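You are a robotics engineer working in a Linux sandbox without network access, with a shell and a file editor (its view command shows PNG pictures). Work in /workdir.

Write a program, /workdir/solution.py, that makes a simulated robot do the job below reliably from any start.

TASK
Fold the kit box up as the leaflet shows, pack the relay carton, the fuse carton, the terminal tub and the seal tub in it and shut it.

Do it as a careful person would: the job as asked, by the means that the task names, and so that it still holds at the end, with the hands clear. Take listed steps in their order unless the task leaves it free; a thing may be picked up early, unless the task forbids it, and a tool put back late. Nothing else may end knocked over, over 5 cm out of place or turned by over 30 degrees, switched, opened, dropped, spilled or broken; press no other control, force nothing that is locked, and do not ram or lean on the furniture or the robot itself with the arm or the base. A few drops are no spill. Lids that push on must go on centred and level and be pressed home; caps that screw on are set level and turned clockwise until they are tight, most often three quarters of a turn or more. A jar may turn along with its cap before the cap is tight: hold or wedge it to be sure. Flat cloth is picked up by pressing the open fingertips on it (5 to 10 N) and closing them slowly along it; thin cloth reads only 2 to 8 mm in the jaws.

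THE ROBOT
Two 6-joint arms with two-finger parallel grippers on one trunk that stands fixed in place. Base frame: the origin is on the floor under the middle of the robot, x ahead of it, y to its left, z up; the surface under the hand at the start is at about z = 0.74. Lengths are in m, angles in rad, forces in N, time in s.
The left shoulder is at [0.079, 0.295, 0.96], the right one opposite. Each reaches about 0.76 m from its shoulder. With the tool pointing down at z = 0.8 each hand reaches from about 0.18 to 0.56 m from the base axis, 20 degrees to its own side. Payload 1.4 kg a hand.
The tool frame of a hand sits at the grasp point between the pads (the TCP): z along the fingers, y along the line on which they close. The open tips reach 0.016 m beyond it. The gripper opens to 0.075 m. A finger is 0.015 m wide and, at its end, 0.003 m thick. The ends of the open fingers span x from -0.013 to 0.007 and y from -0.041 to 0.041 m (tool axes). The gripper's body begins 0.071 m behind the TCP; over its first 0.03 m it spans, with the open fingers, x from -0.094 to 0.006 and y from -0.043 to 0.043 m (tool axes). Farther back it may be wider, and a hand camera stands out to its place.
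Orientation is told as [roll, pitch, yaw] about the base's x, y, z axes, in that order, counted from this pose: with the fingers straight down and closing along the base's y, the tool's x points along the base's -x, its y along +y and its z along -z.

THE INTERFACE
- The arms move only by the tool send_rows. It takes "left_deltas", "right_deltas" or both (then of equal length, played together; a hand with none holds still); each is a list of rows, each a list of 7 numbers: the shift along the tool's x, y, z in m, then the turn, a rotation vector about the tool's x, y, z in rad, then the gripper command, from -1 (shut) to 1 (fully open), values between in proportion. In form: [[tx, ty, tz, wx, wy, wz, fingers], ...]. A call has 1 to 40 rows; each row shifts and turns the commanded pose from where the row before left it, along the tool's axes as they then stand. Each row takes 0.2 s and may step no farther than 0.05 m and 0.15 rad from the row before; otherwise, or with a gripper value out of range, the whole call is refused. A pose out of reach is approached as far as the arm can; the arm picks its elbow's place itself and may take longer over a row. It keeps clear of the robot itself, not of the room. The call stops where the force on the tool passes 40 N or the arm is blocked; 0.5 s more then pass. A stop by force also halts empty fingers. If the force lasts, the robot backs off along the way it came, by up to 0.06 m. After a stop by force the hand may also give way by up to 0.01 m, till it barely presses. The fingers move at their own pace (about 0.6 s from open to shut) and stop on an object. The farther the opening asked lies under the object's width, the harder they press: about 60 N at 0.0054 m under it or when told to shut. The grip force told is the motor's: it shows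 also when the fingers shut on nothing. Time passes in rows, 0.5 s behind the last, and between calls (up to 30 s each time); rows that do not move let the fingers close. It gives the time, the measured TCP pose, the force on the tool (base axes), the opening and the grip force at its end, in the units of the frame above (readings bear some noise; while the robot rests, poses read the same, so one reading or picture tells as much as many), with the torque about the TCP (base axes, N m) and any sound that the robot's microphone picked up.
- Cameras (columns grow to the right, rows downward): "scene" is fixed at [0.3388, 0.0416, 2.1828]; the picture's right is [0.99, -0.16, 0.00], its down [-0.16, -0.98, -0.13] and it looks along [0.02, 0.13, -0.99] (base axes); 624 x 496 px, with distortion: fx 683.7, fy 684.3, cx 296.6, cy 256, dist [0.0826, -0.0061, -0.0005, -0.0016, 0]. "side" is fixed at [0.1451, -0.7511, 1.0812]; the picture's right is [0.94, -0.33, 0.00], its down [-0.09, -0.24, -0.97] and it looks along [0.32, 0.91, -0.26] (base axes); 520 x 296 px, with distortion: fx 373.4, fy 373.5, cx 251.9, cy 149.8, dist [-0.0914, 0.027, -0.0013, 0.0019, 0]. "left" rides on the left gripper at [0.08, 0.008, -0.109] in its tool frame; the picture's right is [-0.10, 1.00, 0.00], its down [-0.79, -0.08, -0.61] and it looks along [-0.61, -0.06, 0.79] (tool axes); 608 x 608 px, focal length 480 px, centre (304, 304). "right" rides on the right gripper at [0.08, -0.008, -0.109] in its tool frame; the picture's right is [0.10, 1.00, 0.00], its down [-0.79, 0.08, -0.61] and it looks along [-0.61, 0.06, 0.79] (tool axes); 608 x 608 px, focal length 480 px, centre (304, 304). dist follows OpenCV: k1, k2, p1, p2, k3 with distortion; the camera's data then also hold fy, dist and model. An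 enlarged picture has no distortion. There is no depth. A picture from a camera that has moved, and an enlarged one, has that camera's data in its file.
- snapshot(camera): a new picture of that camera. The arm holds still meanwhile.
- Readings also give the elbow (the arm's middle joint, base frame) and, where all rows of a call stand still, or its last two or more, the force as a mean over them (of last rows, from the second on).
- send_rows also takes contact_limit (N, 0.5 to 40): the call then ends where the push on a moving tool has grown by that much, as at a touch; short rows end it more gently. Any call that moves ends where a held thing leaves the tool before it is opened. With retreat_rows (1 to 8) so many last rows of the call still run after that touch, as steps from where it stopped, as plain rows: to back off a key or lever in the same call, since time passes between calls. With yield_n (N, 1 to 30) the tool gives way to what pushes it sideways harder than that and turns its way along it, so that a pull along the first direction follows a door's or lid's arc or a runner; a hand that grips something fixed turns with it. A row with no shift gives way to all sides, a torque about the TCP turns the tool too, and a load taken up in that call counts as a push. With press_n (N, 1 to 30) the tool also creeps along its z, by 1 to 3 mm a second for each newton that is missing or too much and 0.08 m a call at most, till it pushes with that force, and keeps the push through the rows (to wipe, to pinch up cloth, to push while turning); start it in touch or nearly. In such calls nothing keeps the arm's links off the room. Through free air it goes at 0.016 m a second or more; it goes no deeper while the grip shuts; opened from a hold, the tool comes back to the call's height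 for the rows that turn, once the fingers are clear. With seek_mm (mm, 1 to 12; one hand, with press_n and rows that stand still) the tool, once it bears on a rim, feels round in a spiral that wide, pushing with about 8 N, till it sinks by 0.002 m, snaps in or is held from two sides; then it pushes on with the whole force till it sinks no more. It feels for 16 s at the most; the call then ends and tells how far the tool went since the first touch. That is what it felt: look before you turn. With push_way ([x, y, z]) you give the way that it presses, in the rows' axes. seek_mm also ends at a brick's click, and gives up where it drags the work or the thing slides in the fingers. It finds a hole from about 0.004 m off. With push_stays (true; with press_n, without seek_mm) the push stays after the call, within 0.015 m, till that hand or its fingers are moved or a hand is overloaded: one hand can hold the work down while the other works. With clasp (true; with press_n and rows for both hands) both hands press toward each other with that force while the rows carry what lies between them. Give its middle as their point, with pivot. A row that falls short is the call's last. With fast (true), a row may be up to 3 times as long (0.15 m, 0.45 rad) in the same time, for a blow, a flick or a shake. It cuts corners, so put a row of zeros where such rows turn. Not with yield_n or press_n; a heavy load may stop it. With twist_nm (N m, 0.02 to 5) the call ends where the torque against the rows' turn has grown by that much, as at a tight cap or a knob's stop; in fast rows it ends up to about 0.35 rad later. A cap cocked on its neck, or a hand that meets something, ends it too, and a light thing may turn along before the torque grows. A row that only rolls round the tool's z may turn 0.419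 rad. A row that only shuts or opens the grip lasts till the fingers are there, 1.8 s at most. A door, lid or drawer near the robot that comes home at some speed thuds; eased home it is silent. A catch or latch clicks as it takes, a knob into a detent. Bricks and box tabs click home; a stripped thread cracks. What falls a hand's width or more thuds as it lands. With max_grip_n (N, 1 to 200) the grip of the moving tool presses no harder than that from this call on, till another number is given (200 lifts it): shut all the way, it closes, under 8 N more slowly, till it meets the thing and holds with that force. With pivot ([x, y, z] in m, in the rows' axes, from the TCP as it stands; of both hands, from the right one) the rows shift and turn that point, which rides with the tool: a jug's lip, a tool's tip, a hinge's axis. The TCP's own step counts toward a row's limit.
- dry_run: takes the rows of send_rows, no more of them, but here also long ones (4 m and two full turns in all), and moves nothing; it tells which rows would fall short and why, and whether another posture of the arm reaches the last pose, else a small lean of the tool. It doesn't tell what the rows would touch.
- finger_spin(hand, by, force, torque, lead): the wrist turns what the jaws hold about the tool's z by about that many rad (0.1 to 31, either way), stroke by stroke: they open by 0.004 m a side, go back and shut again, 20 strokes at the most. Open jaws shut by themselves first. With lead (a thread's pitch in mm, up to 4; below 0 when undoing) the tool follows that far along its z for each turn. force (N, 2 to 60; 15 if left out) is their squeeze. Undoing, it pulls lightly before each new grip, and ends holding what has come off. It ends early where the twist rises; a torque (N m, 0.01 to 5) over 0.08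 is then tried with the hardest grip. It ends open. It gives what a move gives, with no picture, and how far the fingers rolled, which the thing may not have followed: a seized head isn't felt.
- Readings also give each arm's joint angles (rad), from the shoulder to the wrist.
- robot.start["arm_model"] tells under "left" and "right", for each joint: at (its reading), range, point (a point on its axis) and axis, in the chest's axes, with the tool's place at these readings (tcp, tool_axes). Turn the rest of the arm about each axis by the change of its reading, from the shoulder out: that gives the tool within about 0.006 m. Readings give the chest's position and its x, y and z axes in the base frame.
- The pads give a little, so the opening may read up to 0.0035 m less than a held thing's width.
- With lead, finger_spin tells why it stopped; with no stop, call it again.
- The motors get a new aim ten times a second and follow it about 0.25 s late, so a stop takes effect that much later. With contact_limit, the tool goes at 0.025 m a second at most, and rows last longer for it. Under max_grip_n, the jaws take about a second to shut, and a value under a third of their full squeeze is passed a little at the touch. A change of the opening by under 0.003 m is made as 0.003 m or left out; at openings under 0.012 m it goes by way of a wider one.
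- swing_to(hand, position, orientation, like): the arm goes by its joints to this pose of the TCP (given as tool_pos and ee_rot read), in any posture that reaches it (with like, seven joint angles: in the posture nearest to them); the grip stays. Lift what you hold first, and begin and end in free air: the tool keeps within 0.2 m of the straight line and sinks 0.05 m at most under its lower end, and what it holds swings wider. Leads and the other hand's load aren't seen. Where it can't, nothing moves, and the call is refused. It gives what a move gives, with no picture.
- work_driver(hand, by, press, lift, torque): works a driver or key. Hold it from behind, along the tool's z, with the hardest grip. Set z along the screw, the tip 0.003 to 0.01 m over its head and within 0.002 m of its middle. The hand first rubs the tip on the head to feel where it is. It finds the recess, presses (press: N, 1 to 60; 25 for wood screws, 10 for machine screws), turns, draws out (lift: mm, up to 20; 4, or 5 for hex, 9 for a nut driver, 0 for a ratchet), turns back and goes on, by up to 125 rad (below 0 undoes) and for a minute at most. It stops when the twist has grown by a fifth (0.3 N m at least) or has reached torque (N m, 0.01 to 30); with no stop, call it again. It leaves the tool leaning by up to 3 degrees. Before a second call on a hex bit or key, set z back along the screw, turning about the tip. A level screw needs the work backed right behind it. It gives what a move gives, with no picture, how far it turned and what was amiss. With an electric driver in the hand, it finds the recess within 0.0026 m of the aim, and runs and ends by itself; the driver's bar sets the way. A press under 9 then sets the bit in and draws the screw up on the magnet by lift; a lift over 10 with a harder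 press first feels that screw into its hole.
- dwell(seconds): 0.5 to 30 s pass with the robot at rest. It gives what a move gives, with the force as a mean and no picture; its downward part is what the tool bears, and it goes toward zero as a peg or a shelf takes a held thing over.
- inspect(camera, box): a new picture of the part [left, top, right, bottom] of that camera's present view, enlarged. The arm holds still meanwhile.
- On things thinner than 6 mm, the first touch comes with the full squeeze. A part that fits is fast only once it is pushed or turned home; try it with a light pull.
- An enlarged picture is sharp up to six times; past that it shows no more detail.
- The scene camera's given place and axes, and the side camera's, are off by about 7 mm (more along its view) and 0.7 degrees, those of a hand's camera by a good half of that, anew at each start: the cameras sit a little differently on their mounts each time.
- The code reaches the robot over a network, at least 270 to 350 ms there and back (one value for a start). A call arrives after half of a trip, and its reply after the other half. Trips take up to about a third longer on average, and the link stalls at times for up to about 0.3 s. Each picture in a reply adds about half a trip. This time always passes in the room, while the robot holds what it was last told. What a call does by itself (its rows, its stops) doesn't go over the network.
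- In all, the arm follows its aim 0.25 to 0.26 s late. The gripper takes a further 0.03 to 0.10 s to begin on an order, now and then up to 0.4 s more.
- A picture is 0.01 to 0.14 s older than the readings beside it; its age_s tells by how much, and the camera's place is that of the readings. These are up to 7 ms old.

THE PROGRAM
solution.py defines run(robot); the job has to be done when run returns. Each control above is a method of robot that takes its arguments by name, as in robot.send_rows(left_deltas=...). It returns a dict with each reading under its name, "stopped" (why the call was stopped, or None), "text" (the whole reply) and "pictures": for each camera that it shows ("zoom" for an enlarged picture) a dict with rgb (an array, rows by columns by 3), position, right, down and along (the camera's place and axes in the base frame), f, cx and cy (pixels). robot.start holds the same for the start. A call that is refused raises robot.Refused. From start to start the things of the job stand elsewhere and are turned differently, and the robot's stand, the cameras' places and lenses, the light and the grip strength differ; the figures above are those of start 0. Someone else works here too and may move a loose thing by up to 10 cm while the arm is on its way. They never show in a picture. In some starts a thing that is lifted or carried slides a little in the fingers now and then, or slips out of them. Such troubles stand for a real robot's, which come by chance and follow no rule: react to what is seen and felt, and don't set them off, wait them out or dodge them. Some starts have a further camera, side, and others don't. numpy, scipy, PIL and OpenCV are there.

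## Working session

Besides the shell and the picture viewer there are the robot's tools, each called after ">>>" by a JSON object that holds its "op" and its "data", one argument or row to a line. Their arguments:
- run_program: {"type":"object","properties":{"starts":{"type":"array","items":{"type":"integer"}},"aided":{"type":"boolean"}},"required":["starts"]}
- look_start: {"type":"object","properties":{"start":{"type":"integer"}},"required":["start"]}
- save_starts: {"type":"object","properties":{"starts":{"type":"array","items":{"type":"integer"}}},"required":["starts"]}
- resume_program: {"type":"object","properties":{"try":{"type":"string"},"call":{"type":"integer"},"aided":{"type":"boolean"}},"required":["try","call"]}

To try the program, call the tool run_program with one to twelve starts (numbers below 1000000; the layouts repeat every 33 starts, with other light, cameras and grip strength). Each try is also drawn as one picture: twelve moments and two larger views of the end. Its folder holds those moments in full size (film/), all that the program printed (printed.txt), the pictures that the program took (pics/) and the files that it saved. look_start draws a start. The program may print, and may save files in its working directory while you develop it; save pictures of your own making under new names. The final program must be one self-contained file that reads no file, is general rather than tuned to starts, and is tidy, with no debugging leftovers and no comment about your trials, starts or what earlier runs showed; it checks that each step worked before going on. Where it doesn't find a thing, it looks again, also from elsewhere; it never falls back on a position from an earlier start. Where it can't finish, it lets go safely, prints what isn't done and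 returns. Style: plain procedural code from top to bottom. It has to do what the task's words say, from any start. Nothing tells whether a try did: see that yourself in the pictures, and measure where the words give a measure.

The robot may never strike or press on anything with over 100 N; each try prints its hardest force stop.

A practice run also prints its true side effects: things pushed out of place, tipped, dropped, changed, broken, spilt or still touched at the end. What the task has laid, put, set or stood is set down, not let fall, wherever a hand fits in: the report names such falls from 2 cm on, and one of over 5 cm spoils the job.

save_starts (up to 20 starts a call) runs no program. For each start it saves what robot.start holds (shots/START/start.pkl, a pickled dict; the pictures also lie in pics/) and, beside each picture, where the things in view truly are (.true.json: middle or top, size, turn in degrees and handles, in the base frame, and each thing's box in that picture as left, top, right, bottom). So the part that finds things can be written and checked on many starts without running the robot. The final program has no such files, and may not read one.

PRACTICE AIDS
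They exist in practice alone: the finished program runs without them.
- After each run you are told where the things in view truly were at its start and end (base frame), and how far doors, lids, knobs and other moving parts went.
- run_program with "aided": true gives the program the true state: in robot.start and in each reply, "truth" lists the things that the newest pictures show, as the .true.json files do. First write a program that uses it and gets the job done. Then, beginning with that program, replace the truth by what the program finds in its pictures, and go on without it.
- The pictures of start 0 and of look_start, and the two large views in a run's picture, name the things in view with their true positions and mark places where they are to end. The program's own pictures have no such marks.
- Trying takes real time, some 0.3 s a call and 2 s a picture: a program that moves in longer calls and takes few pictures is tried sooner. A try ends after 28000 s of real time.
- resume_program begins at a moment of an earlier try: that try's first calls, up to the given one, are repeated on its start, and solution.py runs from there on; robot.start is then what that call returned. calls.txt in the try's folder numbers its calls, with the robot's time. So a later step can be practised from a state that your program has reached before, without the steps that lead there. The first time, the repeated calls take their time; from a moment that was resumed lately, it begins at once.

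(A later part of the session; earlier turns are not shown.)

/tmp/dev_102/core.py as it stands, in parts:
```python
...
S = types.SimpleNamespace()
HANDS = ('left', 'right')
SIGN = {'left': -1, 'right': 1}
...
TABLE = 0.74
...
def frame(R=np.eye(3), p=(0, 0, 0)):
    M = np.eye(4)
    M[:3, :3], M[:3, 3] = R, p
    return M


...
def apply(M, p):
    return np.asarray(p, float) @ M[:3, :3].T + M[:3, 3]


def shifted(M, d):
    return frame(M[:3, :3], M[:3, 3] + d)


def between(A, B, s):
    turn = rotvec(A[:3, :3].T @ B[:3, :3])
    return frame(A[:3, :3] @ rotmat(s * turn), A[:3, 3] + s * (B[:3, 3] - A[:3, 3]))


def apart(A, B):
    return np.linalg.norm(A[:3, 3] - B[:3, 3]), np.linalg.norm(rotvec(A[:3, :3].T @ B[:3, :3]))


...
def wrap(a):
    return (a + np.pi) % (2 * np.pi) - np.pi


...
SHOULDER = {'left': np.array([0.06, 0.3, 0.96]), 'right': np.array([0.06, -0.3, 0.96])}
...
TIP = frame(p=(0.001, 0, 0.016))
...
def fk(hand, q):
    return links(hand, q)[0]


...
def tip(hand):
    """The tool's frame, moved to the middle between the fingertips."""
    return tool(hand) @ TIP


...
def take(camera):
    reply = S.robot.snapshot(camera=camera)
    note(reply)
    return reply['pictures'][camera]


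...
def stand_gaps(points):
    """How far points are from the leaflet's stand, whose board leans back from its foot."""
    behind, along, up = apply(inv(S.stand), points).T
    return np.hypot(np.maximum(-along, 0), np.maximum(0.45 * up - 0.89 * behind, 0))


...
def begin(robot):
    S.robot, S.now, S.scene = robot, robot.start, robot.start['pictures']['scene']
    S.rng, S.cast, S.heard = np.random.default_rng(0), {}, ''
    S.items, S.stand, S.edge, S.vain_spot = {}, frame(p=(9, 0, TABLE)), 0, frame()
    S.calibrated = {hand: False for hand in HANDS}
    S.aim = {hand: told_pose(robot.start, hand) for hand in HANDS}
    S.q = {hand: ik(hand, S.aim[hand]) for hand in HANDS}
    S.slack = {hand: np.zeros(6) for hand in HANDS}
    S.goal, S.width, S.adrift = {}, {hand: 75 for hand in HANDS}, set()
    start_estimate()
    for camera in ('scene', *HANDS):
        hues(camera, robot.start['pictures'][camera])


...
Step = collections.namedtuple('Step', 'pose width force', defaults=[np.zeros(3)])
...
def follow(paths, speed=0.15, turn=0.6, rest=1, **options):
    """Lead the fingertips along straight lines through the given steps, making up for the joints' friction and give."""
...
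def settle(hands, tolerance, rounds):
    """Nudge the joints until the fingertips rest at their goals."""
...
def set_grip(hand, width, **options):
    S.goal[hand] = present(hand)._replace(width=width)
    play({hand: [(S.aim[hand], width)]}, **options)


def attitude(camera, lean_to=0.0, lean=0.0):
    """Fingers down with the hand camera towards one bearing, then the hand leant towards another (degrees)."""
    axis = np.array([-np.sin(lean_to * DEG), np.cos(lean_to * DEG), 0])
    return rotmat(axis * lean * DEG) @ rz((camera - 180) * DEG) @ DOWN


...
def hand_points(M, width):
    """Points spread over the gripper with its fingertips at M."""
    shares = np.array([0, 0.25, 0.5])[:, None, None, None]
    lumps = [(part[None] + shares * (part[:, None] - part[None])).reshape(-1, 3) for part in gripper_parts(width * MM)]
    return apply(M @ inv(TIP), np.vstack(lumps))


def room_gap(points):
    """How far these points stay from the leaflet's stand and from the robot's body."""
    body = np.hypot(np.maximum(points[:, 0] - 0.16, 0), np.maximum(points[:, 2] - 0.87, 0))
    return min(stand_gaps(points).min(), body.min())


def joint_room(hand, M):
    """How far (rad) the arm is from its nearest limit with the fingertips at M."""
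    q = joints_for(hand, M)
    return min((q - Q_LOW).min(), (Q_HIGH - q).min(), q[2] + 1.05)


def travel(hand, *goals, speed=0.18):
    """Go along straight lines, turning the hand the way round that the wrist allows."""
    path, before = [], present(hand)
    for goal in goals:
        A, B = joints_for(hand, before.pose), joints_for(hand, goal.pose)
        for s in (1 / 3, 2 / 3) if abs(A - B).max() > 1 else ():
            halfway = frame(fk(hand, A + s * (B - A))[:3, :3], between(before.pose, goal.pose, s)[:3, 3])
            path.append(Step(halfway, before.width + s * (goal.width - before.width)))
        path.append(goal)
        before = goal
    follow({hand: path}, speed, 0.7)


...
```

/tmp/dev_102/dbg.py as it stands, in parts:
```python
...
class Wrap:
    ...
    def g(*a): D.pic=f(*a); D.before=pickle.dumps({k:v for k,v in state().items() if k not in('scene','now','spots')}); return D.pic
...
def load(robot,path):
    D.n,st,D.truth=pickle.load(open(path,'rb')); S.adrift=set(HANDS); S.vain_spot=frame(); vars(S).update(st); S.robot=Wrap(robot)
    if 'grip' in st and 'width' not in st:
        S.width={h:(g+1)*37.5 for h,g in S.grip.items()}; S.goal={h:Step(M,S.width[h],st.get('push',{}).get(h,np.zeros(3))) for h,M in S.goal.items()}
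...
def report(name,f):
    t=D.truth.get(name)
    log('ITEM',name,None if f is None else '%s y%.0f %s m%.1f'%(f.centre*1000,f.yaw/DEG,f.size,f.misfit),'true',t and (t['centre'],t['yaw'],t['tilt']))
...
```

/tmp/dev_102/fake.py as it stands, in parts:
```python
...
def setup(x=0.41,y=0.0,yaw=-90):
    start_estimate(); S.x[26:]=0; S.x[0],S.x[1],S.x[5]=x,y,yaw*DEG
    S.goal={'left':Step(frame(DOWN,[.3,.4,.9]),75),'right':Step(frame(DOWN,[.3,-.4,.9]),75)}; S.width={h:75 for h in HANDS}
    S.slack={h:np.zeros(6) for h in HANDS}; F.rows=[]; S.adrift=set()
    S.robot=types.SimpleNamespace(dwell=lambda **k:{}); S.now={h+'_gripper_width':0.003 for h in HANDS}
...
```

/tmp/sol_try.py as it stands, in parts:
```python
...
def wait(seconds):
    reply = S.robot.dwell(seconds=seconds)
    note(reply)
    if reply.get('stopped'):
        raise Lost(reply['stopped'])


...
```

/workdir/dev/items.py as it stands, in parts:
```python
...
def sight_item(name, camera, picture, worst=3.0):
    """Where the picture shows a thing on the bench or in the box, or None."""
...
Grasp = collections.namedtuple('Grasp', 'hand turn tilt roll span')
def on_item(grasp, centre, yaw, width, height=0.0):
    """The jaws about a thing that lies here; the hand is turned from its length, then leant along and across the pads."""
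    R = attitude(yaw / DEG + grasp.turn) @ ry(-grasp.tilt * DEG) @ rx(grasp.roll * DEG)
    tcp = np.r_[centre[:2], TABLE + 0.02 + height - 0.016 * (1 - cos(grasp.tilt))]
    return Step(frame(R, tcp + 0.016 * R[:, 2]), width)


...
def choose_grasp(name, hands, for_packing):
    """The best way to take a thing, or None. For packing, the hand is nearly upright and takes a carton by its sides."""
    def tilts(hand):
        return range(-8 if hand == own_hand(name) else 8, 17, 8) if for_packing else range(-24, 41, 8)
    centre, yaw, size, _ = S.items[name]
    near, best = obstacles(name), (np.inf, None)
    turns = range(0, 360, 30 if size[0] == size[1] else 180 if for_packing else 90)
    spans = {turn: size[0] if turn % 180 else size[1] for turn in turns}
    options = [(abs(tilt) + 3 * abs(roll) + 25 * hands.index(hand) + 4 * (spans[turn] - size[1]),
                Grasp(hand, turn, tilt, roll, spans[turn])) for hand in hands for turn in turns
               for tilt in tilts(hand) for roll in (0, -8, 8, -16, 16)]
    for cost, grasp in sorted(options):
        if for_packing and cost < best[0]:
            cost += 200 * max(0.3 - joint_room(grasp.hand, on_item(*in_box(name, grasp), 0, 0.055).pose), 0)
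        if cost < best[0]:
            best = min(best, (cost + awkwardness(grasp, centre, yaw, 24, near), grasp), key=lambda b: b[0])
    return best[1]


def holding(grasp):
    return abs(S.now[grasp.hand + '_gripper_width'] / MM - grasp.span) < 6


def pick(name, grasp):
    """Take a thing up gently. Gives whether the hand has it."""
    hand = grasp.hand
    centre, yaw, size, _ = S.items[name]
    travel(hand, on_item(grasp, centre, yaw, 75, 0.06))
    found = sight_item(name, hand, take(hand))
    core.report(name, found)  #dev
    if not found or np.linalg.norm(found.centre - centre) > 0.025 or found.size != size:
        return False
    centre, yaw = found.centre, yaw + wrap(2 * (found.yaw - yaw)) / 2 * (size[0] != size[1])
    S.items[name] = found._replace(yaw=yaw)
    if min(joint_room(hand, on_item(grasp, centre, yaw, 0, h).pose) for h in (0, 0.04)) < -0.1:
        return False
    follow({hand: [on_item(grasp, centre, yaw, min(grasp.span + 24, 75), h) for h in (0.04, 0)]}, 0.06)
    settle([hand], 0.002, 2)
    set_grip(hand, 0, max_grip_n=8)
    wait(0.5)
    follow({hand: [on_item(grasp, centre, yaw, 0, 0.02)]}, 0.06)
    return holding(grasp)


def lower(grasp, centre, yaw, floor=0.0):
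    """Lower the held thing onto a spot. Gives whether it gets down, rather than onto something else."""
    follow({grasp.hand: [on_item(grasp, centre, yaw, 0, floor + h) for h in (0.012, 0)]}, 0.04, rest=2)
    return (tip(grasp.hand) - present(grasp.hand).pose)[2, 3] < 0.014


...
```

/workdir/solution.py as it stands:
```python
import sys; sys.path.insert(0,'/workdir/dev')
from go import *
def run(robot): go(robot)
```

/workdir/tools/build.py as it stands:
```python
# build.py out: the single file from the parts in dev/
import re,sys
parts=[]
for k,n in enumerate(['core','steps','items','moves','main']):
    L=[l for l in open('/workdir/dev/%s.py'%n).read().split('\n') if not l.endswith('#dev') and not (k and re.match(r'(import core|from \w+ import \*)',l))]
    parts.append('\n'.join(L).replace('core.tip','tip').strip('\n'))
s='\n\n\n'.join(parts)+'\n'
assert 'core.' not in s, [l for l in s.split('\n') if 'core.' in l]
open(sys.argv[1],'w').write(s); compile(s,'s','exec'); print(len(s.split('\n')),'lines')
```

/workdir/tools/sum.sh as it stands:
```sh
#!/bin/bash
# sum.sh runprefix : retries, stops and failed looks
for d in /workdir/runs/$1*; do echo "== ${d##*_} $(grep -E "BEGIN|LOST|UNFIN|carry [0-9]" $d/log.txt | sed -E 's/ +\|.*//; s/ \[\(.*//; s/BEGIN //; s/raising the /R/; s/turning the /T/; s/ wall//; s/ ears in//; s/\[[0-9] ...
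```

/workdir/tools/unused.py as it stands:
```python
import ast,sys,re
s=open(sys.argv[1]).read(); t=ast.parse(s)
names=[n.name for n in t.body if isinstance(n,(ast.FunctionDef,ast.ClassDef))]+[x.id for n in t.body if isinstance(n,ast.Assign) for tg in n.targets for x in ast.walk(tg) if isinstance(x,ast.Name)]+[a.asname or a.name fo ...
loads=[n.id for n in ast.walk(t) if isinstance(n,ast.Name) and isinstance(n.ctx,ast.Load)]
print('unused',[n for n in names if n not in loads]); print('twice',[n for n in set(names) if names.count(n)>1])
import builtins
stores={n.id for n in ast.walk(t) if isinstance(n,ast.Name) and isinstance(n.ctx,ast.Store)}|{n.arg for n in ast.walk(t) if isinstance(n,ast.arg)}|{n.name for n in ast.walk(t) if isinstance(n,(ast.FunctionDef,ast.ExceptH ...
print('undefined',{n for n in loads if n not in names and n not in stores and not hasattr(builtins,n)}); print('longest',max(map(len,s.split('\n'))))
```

```bash
cd /workdir; bash tools/sum.sh 102
```

```text
== start300 c3/3 Rright Rleft Tleft Tright roll Rfront Rlid folding the wings folding the flap shut 
== start301 c5/5 Rright Rleft Tleft Tright roll mv Rfront Rlid mv mv folding the wings folding the flap shut 
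== start305 c5/5 Rright Rleft Tleft Tright roll Rfront Rlid folding the wings folding the flap shut 
== start310 c15/31 c13/13 Rright Rleft Tleft Tright roll Rfront Rlid folding the wings folding the flap shut 
== start311 c4/8 c3/6 c2/4 c4/4 Rright Rleft Rleft mv Tleft mv Tright roll mv Rfront Rlid mv mv folding the wings mv folding the flap shut 
== start315 c7/29 c8/29 c14/24 c11/11 Rright Rleft Tleft Tright roll Rfront Rlid folding the wings folding the flap shut 
== start318 c8/8 Rright Rleft Rleft Tleft Tright roll mv Rfront Rlid mv mv folding the wings folding the flap shut 
== start319 c6/6 Rright Rleft Tleft Tright roll mv Rfront Rlid mv mv folding the wings mv folding the flap shut 
== start324 c9/9 Rright Rleft Tleft Tright roll mv Rfront Rlid mv mv folding the wings folding the flap shut 
== start327 c4/4 Rright Rleft Tleft Tright roll mv Rfront Rlid mv mv folding the wings folding the flap shut 
== start344 c4/8 c3/7 c3/7 c3/5 c3/3 c3/3 Rright Rleft mv Tleft mv Tright roll mv Rfront Rlid mv mv folding the wings mv folding the flap shut 
== start377 c4/8 c2/4 c2/4 c3/5 c3/3 Rright Rleft mv Tleft mv Tright roll mv Rfront Rlid mv mv folding the wings mv folding the flap shut 
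short:23
```

View /workdir/runs/102_start344/film.png

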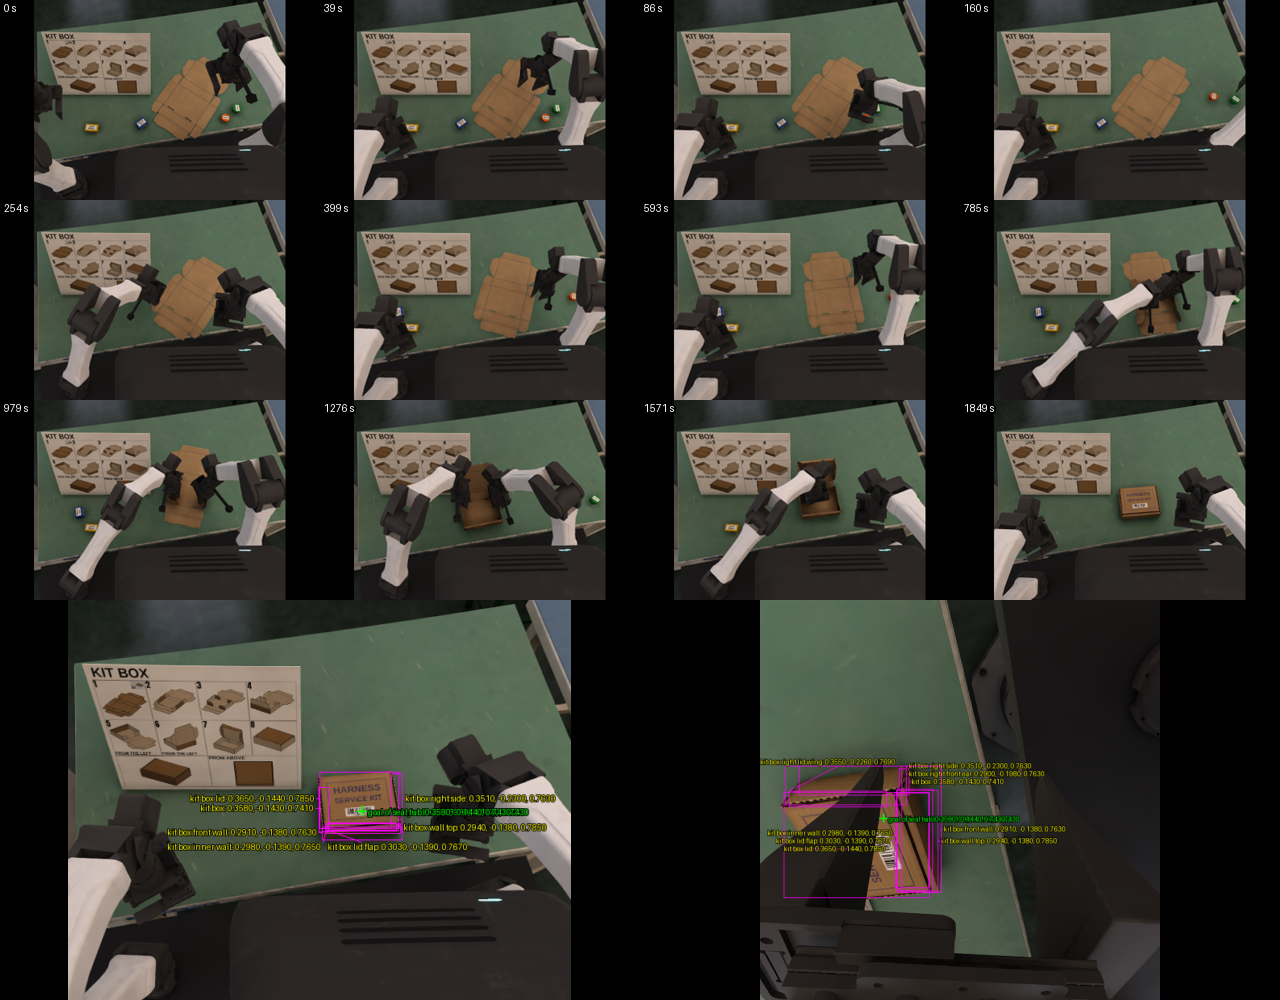

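```bash
cd /workdir; grep -n -B1 -A1 "out of reach" runs/102_start377/log.txt | cut -c1-230 | head -70
```

```text
29-[34] aside seal tub Grasp(hand='right', turn=120, tilt=0, roll=0, span=36) to [ 0.3 -0.5  0.7]  |  (354 -181 741 y-135 t0) t52 real 92
30:[35] TEXT ["right hand out of reach, approached as far as the arm can: row 9 (row 9: the arm would meet the robot's body; short by 0.003 m and 0.052 rad)"]
31-[35] travel R[190.   -7.7 129.3] e F[-1  0  2] w75 |  (354 -181 741 y-135 t0)
32-[36] ITEM seal tub [ 260.8 -352.5  752. ] y-1 (36, 36, 22) m0.6 true ([0.253, -0.337, 0.751], -109.0, 0)
33:[37] TEXT ["right hand out of reach, approached as far as the arm can: row 1 (row 1: the arm would meet the robot's body; short by 0.013 m and 0.122 rad)"]
34-[37] pick R[189.7  -7.6 129.2] e F[-1  0  1] w75 |  (354 -181 741 y-135 t0)
--
36-[39] wait  |  (354 -181 741 y-135 t0) t68 real 107
37:[40] TEXT ["right hand out of reach, approached as far as the arm can: row 1 (row 1: the arm would meet the robot's body; short by 0.013 m and 0.122 rad)"]
38-[40] pick R[190.3  -7.7 128.8] e F[ 0 -1  1] w0 |  (354 -181 741 y-135 t0)
39:[42] TEXT ["right hand out of reach, approached as far as the arm can: row 1 (row 1: the arm would meet the robot's body; short by 0.004 m and 0.017 rad)"]
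40-[42] travel R[191.1  -7.6 128.1] e F[0 0 1] w60 |  (354 -181 741 y-135 t0)
--
47-[51] aside seal tub Grasp(hand='right', turn=120, tilt=0, roll=0, span=36) to [ 0.3 -0.5  0.7]  |  (354 -181 741 y-135 t0) t81 real 129
48:[52] TEXT ["right hand out of reach, approached as far as the arm can: row 9 (row 9: the arm would meet the robot's body; short by 0.003 m and 0.052 rad)"]
49-[52] travel R[190.6  -5.7 129.6] e F[ 0 -1  1] w75 |  (354 -181 741 y-135 t0)
50-[53] ITEM seal tub [ 261.1 -352.2  752. ] y-2 (36, 36, 22) m0.5 true ([0.253, -0.337, 0.751], -109.0, 0)
51:[54] TEXT ["right hand out of reach, approached as far as the arm can: row 1 (row 1: the arm would meet the robot's body; short by 0.012 m and 0.14 rad)"]
52-[54] pick R[190.6  -5.8 129.5] e F[ 1 -2  2] w75 |  (354 -181 741 y-135 t0)
--
54-[56] wait  |  (354 -181 741 y-135 t0) t93 real 145
55:[57] TEXT ["right hand out of reach, approached as far as the arm can: row 1 (row 1: the arm would meet the robot's body; short by 0.013 m and 0.14 rad)"]
56-[57] pick R[191.1  -6.2 128.6] e F[0 0 2] w0 |  (354 -181 741 y-135 t0)
57:[59] TEXT ["right hand out of reach, approached as far as the arm can: row 1 (row 1: the arm would meet the robot's body; short by 0.005 m and 0.017 rad)"]
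58-[59] travel R[192.1  -5.8 127.9] e F[0 0 1] w60 |  (354 -181 741 y-135 t0)
--
65-[68] aside seal tub Grasp(hand='right', turn=120, tilt=0, roll=0, span=36) to [ 0.3 -0.5  0.7]  |  (354 -181 741 y-135 t0) t106 real 169
66:[69] TEXT ["right hand out of reach, approached as far as the arm can: row 10 (row 10: the arm would meet the robot's body; short by 0.004 m and 0.07 rad)"]
67-[69] travel R[190.   -8.1 131.3] e F[-1  0  1] w75 |  (354 -181 741 y-135 t0)
68-[70] ITEM seal tub [ 261.1 -352.   752. ] y-0 (36, 36, 22) m0.6 true ([0.253, -0.337, 0.751], -109.0, 0)
69:[71] TEXT ["right hand out of reach, approached as far as the arm can: row 1 (row 1: the arm would meet the robot's body; short by 0.012 m and 0.122 rad)"]
70-[71] pick R[190.2  -8.2 131.2] e F[-1 -1  1] w75 |  (354 -181 741 y-135 t0)
--
72-[73] wait  |  (354 -181 741 y-135 t0) t118 real 184
73:[74] TEXT ["right hand out of reach, approached as far as the arm can: row 1 (row 1: the arm would meet the robot's body; short by 0.013 m and 0.122 rad)"]
74-[74] pick R[191.1  -8.2 130.7] e F[ 1 -1  2] w0 |  (354 -181 741 y-135 t0)
75:[76] TEXT ["right hand out of reach, approached as far as the arm can: row 1 (row 1: the arm would meet the robot's body; short by 0.004 m and 0.017 rad)"]
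76-[76] travel R[191.9  -8.1 130.2] e F[0 0 1] w60 |  (354 -181 741 y-135 t0)
--
83-[85] aside seal tub Grasp(hand='right', turn=120, tilt=0, roll=0, span=36) to [ 0.3 -0.5  0.7]  |  (354 -181 741 y-135 t0) t131 real 206
84:[86] TEXT ["right hand out of reach, approached as far as the arm can: row 10 (row 10: the arm would meet the robot's body; short by 0.005 m and 0.087 rad)"]
85-[86] travel R[190.9  -9.2 131.3] e F[ 1 -1  1] w75 |  (354 -181 741 y-135 t0)
86-[87] ITEM seal tub [ 261.3 -352.   752. ] y-0 (36, 36, 22) m0.6 true ([0.253, -0.337, 0.751], -109.0, 0)
87:[88] TEXT ["right hand out of reach, approached as far as the arm can: row 1 (row 1: the arm would meet the robot's body; short by 0.012 m and 0.122 rad)"]
88-[88] pick R[191.   -9.2 131.3] e F[ 0 -2  1] w75 |  (354 -181 741 y-135 t0)
--
90-[90] wait  |  (354 -181 741 y-135 t0) t143 real 218
91:[91] TEXT ["right hand out of reach, approached as far as the arm can: row 1 (row 1: the arm would meet the robot's body; short by 0.014 m and 0.122 rad)"]
92-[91] pick R[191.3  -9.4 131.1] e F[-1  0  1] w0 |  (354 -181 741 y-135 t0)
93:[93] TEXT ["right hand out of reach, approached as far as the arm can: row 1 (row 1: the arm would meet the robot's body; short by 0.003 m and 0.017 rad)"]
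94-[93] travel R[192.   -8.9 130.4] e F[ 0 -1  1] w60 |  (354 -181 741 y-135 t0)
--
101-[102] aside seal tub Grasp(hand='right', turn=120, tilt=0, roll=0, span=36) to [ 0.3 -0.5  0.7]  |  (354 -181 741 y-135 t0) t156 real 239
102:[103] TEXT ["right hand out of reach, approached as far as the arm can: row 10 (row 10: the arm would meet the robot's body; short by 0.007 m and 0.122 rad)"]
103-[103] travel R[191.   -6.3 127.4] e F[0 0 2] w75 |  (354 -181 741 y-135 t0)
104-[104] ITEM seal tub [ 261.4 -352.4  752. ] y0 (36, 36, 22) m0.5 true ([0.253, -0.337, 0.751], -109.0, 0)
105:[105] TEXT ["right hand out of reach, approached as far as the arm can: row 1 (row 1: the arm would meet the robot's body; short by 0.011 m and 0.122 rad)"]
106-[105] pick R[191.1  -6.4 127.4] e F[-2  0  1] w75 |  (354 -181 741 y-135 t0)
--
108-[107] wait  |  (354 -181 741 y-135 t0) t168 real 252
109:[108] TEXT ["right hand out of reach, approached as far as the arm can: row 1 (row 1: the arm would meet the robot's body; short by 0.013 m and 0.122 rad)"]
110-[108] pick R[191.2  -6.4 127.2] e F[-1  0  1] w0 |  (354 -181 741 y-135 t0)
111:[110] TEXT ["right hand out of reach, approached as far as the arm can: row 1 (row 1: the arm would meet the robot's body; short by 0.004 m and 0.017 rad)"]
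112-[110] travel R[191.9  -6.1 126.4] e F[ 0 -1  0] w60 |  (354 -181 741 y-135 t0)
--
308-[312] push_side L[-109.6  -39.3   11.1] e[ 3.1 -2.9  3.5] F[-11  -3   6] w36 | rside=85 lside=8 rfe=-6 rbe=-6 (355 -201 741 y-93 t0)
309:[313] TEXT ["left hand out of reach, approached as far as the arm can: row 18 (row 18: the arm would meet the robot's body; short by 0.005 m and 0.017 rad)"]
310-[313] push_side L[-47.3 -37.8  24. ] e F[-6  1  8] w36 | rside=85 lside=137 rfe=-6 lfe=-4 rbe=-6 lbe=-4 (355 -201 741 y-93 t0)
--
333-[337] look right True fit 0.83 n519 r5 c0 [ 1.2 -2.   0.1] box [ 332.6 -188.1] -113.3 (324 -177 742 y-114 t0) rside=85/85 lside=83/83 rfe=-7/-6 rbe=-6/-6
```

```bash
cd /workdir; sed -n 113,135p runs/102_start377/log.txt | cut -c1-200; grep -h "aside seal" runs/102_start311/log.txt runs/102_start344/log.txt | cut -c1-150; python - <<'E'
import pickle,sys; sys.path.insert(0,'dev')
from core import *
np.set_printoptions(precision=3,suppress=True,linewidth=190)
f=open('runs/102_start377/lag.pkl','rb')
while True:
    try: k,aim,q,r=pickle.load(f)
    except EOFError: break
    if k in (33,34,35,37,42,43,52,120):
        M=fk('right',q['right']); print(k,r['right_tool_pos'],r['right_ee_rot'],q['right'],'cam',apply(M,[0.08,-0.008,-0.109]),'elbow',r['right_elbow'])
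E
sed -n '/^def gripper_parts/,/^def hands_mask/p' dev/core.py; grep -h "meet the robot" runs/09*/log.txt runs/10*/log.txt | wc -l; grep -c "meet the robot" runs/09[3-9]*/log.txt runs/10*/log.txt | grep -v ":0"
```

```text
[112] ITEM relay carton [296.8  24.7 756. ] y117 (46, 34, 30) m0.3 true ([0.291, 0.042, 0.755], -63.0, 0)
[113] ITEM fuse carton [312.9 243.8 751. ] y76 (55, 32, 20) m0.4 true ([0.31, 0.263, 0.75], 76.0, 0)
[114] ITEM terminal tub [ 297.4 -415.4  754. ] y-13 (40, 40, 26) m0.5 true ([0.287, -0.4, 0.753], 173.0, 0)
[116] travel R[188.8  30.3 167.9] e[ 2.5  1.1 -2.1] F[ 2 -2 -1] w75 |  (354 -181 741 y-135 t0)
[118] travel R[193.7 -38.  180.1] e[-0.6 -0.6  0.1] F[-2  1  2] w75 |  (354 -181 741 y-135 t0)
[118] ITEM seal tub [ 260.6 -354.9  752. ] y-16 (36, 36, 22) m0.5 true ([0.253, -0.337, 0.751], -109.0, 0)
[119] aside seal tub Grasp(hand='right', turn=270, tilt=0, roll=0, span=36) to [ 0.3 -0.5  0.7]  |  (354 -181 741 y-135 t0) t181 real 272
[120] travel R[185.2  40.8  61.1] e[ 0.4  3.3 -2.9] F[ 0 -1  1] w75 |  (354 -181 741 y-135 t0)
[121] ITEM seal tub [ 262.6 -355.2  752. ] y-0 (36, 36, 22) m0.5 true ([0.253, -0.337, 0.751], -109.0, 0)
[122] pick R[187.1  38.4   2.6] e[ 3.5 -0.7 -1.4] F[-1  0  1] w60 |  (354 -181 741 y-135 t0)
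[123] settle R[184.2  37.5   4.5] e[ 0.6 -1.5  0.5] F[ 0  2 -2] w60 |  (354 -181 741 y-135 t0)
[125] wait  |  (354 -181 741 y-135 t0) t192 real 283
[126] pick R[183.8  38.7  25.1] e[ 0.2 -0.4  1.1] F[-1  0 -2] w35 |  (354 -181 741 y-135 t0)
[127] travel R[251.3 203.   46.6] e[ 2.5 -0.4 -2.4] F[ 0 -6  0] w35 |  (354 -181 741 y-135 t0)
[128] lower R[251.  201.9   4.5] e[ 2.3 -1.5  0.5] F[1 0 3] w35 |  (354 -181 741 y-135 t0)
[130] let_go R[247.  201.5  71.9] e[-1.7 -1.9 -2.1] F[ 0  0 -1] w44 |  (354 -181 741 y-135 t0)
[131] travel R[190.7 -41.3 180.3] e[-3.7 -4.   0.3] F[-1  2  1] w73 |  (354 -181 741 y-135 t0)
[132] ITEM relay carton [296.8  24.7 756. ] y117 (46, 34, 30) m0.3 true ([0.291, 0.042, 0.755], -63.0, 0)
[133] ITEM fuse carton [312.8 243.9 751. ] y76 (55, 32, 20) m0.5 true ([0.31, 0.263, 0.75], 76.0, 0)
[134] ITEM terminal tub [ 297.3 -415.4  754. ] y3 (40, 40, 26) m0.5 true ([0.287, -0.4, 0.753], 173.0, 0)
[135] ITEM seal tub [ 336.9 -512.6  752. ] y-1 (36, 36, 22) m0.3 true ([0.326, -0.498, 0.751], 137.0, 0)
[136] aside terminal tub Grasp(hand='right', turn=60, tilt=0, roll=0, span=40) to [ 0.3 -0.6  0.7]  |  (354 -181 741 y-135 t0) t209 real 311
[137] travel R[205.2 103.4  61.5] e[ 2.2 -2.5 -2.5] F[0 0 2] w73 |  (354 -181 741 y-135 t0)
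[34] aside seal tub Grasp(hand='right', turn=240, tilt=0, roll=0, span=36) to [ 0.3 -0.5  0.7]  |  (354 -181 741 y-135 t0) t53 real 94
[46] aside seal tub Grasp(hand='right', turn=240, tilt=0, roll=0, span=36) to [ 0.3 -0.5  0.7]  |  (354 -181 741 y-135 t0) t82 real 130
35 [0.2174, -0.3104, 0.8858] [0.039, -0.058, 0.138] [-0.063 -0.26   0.852 -0.641 -0.05  -0.201] cam [ 0.134 -0.334  0.99 ] elbow [0.0119, -0.297, 1.215]
37 [0.2177, -0.3103, 0.8857] [0.038, -0.059, 0.138] [-0.062 -0.259  0.852 -0.643 -0.049 -0.199] cam [ 0.134 -0.334  0.989] elbow [0.0119, -0.297, 1.215]
42 [0.2172, -0.3104, 0.8851] [0.04, -0.056, 0.131] [-0.065 -0.257  0.853 -0.643 -0.05  -0.196] cam [ 0.134 -0.334  0.989] elbow [0.0131, -0.2971, 1.215]
43 [0.2171, -0.3105, 0.8852] [0.038, -0.056, 0.131] [-0.064 -0.258  0.854 -0.643 -0.048 -0.194] cam [ 0.133 -0.334  0.989] elbow [0.0131, -0.2971, 1.215]
52 [0.2185, -0.3123, 0.8861] [0.037, -0.059, 0.114] [-0.075 -0.256  0.848 -0.643 -0.047 -0.189] cam [ 0.134 -0.334  0.99 ] elbow [0.013, -0.2961, 1.2149]
120 [0.2513, -0.3397, 0.8173] [-0.017, -0.032, 1.243] [-0.011 -0.045  0.997 -0.979 -0.025 -1.253] cam [ 0.23  -0.421  0.924] elbow [0.0681, -0.2999, 1.224]
def gripper_parts(width):
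    """The gripper as convex lumps of points in the tool's frame."""
    def lump(xs, ys, zs):
        return np.array([(x, y, z) for x in xs for y in ys for z in zs], float)
    parts = [lump((-101, 7), (-44, 44), (-66, -92)), lump((-76, -12), (-32, 32), (-92, -200)),
             lump((-15, 100), (-22, 22), (-112, -140))]
    cuts = [(16, -5, 2.2), (-12, -30, 7), (-30, -46, 13), (-44, -62, 19), (-57, -96, 27), (-68, -98, 33)]
    for side in (-1, 1):
        inner = side * width / MM / 2
        for pair in zip(cuts, cuts[1:]):
            parts.append(np.vstack([lump((x, 7), (inner, inner + side * thick), (z,)) for z, x, thick in pair]))
    return [part * MM for part in parts]


def hands_mask(camera, picture, C):
23
runs/102_start377/log.txt:23
```

```bash
cd /workdir; python - <<'E'
p='dev/core.py'; s=open(p).read()
s=s.replace('''def room_gap(points):
    """How far these points stay from the leaflet's stand and from the robot's body."""
    body = np.hypot(np.maximum(points[:, 0] - 0.16, 0), np.maximum(points[:, 2] - 0.87, 0))
    return min(stand_gaps(points).min(), body.min())
''','''def shoulder_gap(points):
    """How far these points stay from the shoulders and the upper arms that rise from them."""
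    return np.hypot(points[:, 0] - SHOULDER['left'][0], abs(points[:, 1]) - SHOULDER['left'][1]).min() - 0.07


def room_gap(points):
    """How far these points stay from the leaflet's stand and from the robot's body."""
    body = np.hypot(np.maximum(points[:, 0] - 0.16, 0), np.maximum(points[:, 2] - 0.87, 0))
    return min(stand_gaps(points).min(), body.min(), shoulder_gap(points))
''')
s=s.replace('''between(before.pose, goal.pose, s)[:3, 3])
            path.append(Step(halfway''','''between(before.pose, goal.pose, s)[:3, 3])
            while shoulder_gap(hand_points(halfway, 0)) < 0.04:
                halfway = shifted(halfway, [0.01, 0, 0])
            path.append(Step(halfway''')
s=s.replace('''    S.items, S.stand, S.edge, S.vain_spot = {}, frame(p=(9, 0, TABLE)), 0, frame()
''','''    S.items, S.stand, S.edge = {}, frame(p=(9, 0, TABLE)), 0
    S.vain_spot, S.vain_grasps = frame(), []
''')
open(p,'w').write(s)
p='dev/items.py'; s=open(p).read()
s=s.replace('''    for cost, grasp in sorted(options):
        if for_packing''','''    for cost, grasp in sorted(options):
        cost += 20 * S.vain_grasps.count((name, grasp.hand, grasp.turn))
        if for_packing''')
old=s[s.index('def pick('):s.index('def lower(')]
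new='''def take_up(name, grasp):
    """Take a thing up gently. Gives whether the hand has it."""
    hand = grasp.hand
    centre, yaw, size, _ = S.items[name]
    above = on_item(grasp, centre, yaw, 75, 0.06)
    travel(hand, above)
    found = apart(tip(hand), above.pose)[0] < 0.03 and sight_item(name, hand, take(hand))
    core.report(name, found or None)  #dev
    if not found or np.linalg.norm(found.centre - centre) > 0.025 or found.size != size:
        return False
    centre, yaw = found.centre, yaw + wrap(2 * (found.yaw - yaw)) / 2 * (size[0] != size[1])
    S.items[name] = found._replace(yaw=yaw)
    if min(joint_room(hand, on_item(grasp, centre, yaw, 0, h).pose) for h in (0, 0.04)) < -0.1:
        return False
    follow({hand: [on_item(grasp, centre, yaw, min(grasp.span + 24, 75), h) for h in (0.04, 0)]}, 0.06)
    settle([hand], 0.002, 2)
    set_grip(hand, 0, max_grip_n=8)
    wait(0.5)
    follow({hand: [on_item(grasp, centre, yaw, 0, 0.02)]}, 0.06)
    return holding(grasp)


def pick(name, grasp):
    """Take a thing up; a grasp that fails is less favoured from then on."""
    S.vain_grasps.append((name, grasp.hand, grasp.turn))
    if not take_up(name, grasp):
        return False
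    S.vain_grasps.pop()
    return True


'''
s=s.replace(old,new); open(p,'w').write(s)
p='dev/dbg.py'; s=open(p).read(); s=s.replace("S.vain_spot=frame(); vars","S.vain_spot=frame(); S.vain_grasps=[]; vars"); open(p,'w').write(s)
E
cat > /tmp/p18.py <<'E'
import sys; sys.path.insert(0,'/workdir/dev'); sys.path.insert(0,'/workdir/tools')
from scan14 import *
import pickle,glob
np.set_printoptions(precision=3,suppress=True,linewidth=190)
setup(.4,0,-90)
for h in HANDS: print('home',shoulder_gap(hand_points(frame(attitude(-SIGN[h] * 110), [0.2, -SIGN[h] * 0.31, TABLE + 0.18]),75)))
for d in sorted(glob.glob('/workdir/runs/102_*')):
    f=open(d+'/lag.pkl','rb'); g=[]
    while True:
        try: k,aim,q,r=pickle.load(f)
        except EOFError: break
        for h in HANDS:
            M=fk(h,q[h])@TIP
            if np.linalg.norm(M[:3,3]-[0.2,-SIGN[h]*0.31,0.92])>0.015: g.append((round(shoulder_gap(hand_points(M,0)),3),k,h[0]))
    print(d[-3:],sorted(g)[:4])
E
python /tmp/p18.py
```

```text
home 0.002198604815495997
home 0.002198604815495997
300 [(np.float64(0.012), 139, 'l'), (np.float64(0.068), 228, 'l'), (np.float64(0.081), 238, 'l'), (np.float64(0.1), 229, 'l')]
301 [(np.float64(0.037), 35, 'r'), (np.float64(0.083), 1, 'r'), (np.float64(0.088), 196, 'r'), (np.float64(0.098), 311, 'r')]
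305 [(np.float64(0.025), 133, 'r'), (np.float64(0.026), 74, 'r'), (np.float64(0.026), 75, 'r'), (np.float64(0.026), 76, 'r')]
310 [(np.float64(0.033), 36, 'r'), (np.float64(0.037), 39, 'l'), (np.float64(0.087), 257, 'l'), (np.float64(0.102), 266, 'l')]
311 [(np.float64(0.03), 262, 'r'), (np.float64(0.03), 285, 'r'), (np.float64(0.056), 282, 'r'), (np.float64(0.056), 283, 'r')]
315 [(np.float64(0.033), 556, 'r'), (np.float64(0.033), 562, 'r'), (np.float64(0.033), 563, 'r'), (np.float64(0.033), 564, 'r')]
318 [(np.float64(0.066), 218, 'r'), (np.float64(0.085), 338, 'r'), (np.float64(0.085), 339, 'r'), (np.float64(0.088), 37, 'r')]
319 [(np.float64(0.051), 1, 'r'), (np.float64(0.075), 462, 'r'), (np.float64(0.076), 463, 'r'), (np.float64(0.078), 464, 'r')]
324 [(np.float64(0.06), 1, 'r'), (np.float64(0.075), 197, 'r'), (np.float64(0.083), 314, 'r'), (np.float64(0.083), 315, 'r')]
327 [(np.float64(0.042), 35, 'r'), (np.float64(0.043), 41, 'r'), (np.float64(0.059), 60, 'r'), (np.float64(0.065), 1, 'r')]
344 [(np.float64(0.027), 35, 'r'), (np.float64(0.029), 41, 'r'), (np.float64(0.029), 381, 'r'), (np.float64(0.03), 358, 'r')]
377 [(np.float64(-0.023), 91, 'r'), (np.float64(-0.022), 69, 'r'), (np.float64(-0.022), 71, 'r'), (np.float64(-0.022), 72, 'r')]
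```

```bash
cd /workdir; python - <<'E'
p='dev/core.py'; s=open(p).read()
s=s.replace("SHOULDER['left'][1]).min() - 0.07","SHOULDER['left'][1]).min() - 0.05").replace("hand_points(halfway, 0)) < 0.04","hand_points(halfway, 0)) < 0.055")
open(p,'w').write(s)
E
cat > /tmp/p19.py <<'E'
import sys; sys.path.insert(0,'/workdir/dev'); sys.path.insert(0,'/workdir/tools')
from scan14 import *
import items
np.set_printoptions(precision=3,suppress=True,linewidth=190)
setup(.4,0,-90); got=[]
core.follow=lambda paths,*a,**k: got.append(paths)
for h in HANDS:
  home=Step(frame(attitude(-SIGN[h] * 110), [0.2, -SIGN[h] * 0.31, TABLE + 0.18]),75); worst=[]
  for x in (0.22,0.26,0.32,0.4):
   for y in (0.1,0.25,0.3,0.35,0.45):
    for turn in range(0,360,30):
      goal=items.on_item(items.Grasp(h,turn,0,0,36),np.array([x,-SIGN[h]*y,0.75]),0,75,0.06)
      if joint_room(h,goal.pose)<0.08 or room_gap(hand_points(goal.pose,75))<0.01: continue
      S.goal[h]=home; core.travel(h,goal); path=[home]+got[-1][h]
      g=min(shoulder_gap(hand_points(between(A.pose,B.pose,s),0)) for A,B in zip(path,path[1:]) for s in np.linspace(0,1,6))
      worst.append((round(g,3),x,y,turn))
  print(h,sorted(worst)[:6],len(worst))
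E
python /tmp/p19.py
```

```text
Traceback (most recent call last):
  File "/tmp/p19.py", line 13, in <module>
    if joint_room(h,goal.pose)<0.08 or room_gap(hand_points(goal.pose,75))<0.01: continue
                                       ~~~~~~~~^^^^^^^^^^^^^^^^^^^^^^^^^^^
  File "/workdir/dev/core.py", line 925, in room_gap
    return min(stand_gaps(points).min(), body.min(), shoulder_gap(points))
               ~~~~~~~~~~^^^^^^^^
  File "/workdir/dev/core.py", line 612, in stand_gaps
    behind, along, up = apply(inv(S.stand), points).T
                                  ^^^^^^^
AttributeError: 'types.SimpleNamespace' object has no attribute 'stand'
```

```bash
cd /workdir; sed -i 's/^setup(.4,0,-90); got/setup(.4,0,-90); S.stand=frame(p=(9,0,TABLE)); got/' /tmp/p19.py; python /tmp/p19.py
```

```text
left [(np.float64(0.011), 0.22, 0.3, 180), (np.float64(0.015), 0.22, 0.25, 150), (np.float64(0.016), 0.22, 0.35, 210), (np.float64(0.017), 0.22, 0.25, 180), (np.float64(0.017), 0.22, 0.35, 180), (np.float64(0.02), 0.22, 0.3, 150)] 130
right [(np.float64(0.011), 0.22, 0.3, 180), (np.float64(0.015), 0.22, 0.25, 210), (np.float64(0.016), 0.22, 0.35, 150), (np.float64(0.017), 0.22, 0.25, 180), (np.float64(0.017), 0.22, 0.35, 180), (np.float64(0.02), 0.22, 0.3, 150)] 130
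```

```bash
cd /workdir; python tools/build.py solution.py && python tools/unused.py solution.py; sed -n 1,60p solution.py; grep -n -i -E "#dev|trial|start [0-9]|layout|run [0-9]|debug|truth|open\(|pickle|todo" solution.py; grep -n "print(" solution.py
```

```text
2255 lines
unused ['run']
twice []
undefined set()
longest 140
"""Fold the kit box as the leaflet shows, pack the two cartons and the two tubs in it, and shut it.

A model of the blank is fitted to the cameras' pictures. That tells where the box is, how far each crease is folded and
where the fingertips truly are. Card springs back, so each crease is bent well past the angle at which it is to stay.
"""
import collections
import contextlib
import re
import types
import cv2
import numpy as np
from scipy.ndimage import map_coordinates
from scipy.spatial import cKDTree
from scipy.spatial.transform import Rotation

S = types.SimpleNamespace()
HANDS = ('left', 'right')
SIGN = {'left': -1, 'right': 1}
OTHER = {'left': 'right', 'right': 'left'}
UP = np.array([0, 0, 1.0])
TABLE = 0.74
MM = 0.001
DEG = np.pi / 180


class Unfinished(Exception):
    """A step could not be done."""


class Lost(Exception):
    """The box is not where, or not as, it was expected, or a hand ran into something."""


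# ---------------------------------------------------------------- poses

def sin(degrees):
    return np.sin(degrees * DEG)


def cos(degrees):
    return np.cos(degrees * DEG)


def rx(a):
    c, s = np.cos(a), np.sin(a)
    return np.array([[1, 0, 0], [0, c, -s], [0, s, c]])


def ry(a):
    c, s = np.cos(a), np.sin(a)
    return np.array([[c, 0, s], [0, 1, 0], [-s, 0, c]])


def rz(a):
    c, s = np.cos(a), np.sin(a)
    return np.array([[c, -s, 0], [s, c, 0], [0, 0, 1]])


def rotmat(v):
    return cv2.Rodrigues(np.array(v, float))[0]
2249:            print('Stopped: %s. Not done: %s.' % (trouble, ', '.join(what for what, _ in STAGES[k:])))
2254:    print('The box is folded, packed and shut.')
```

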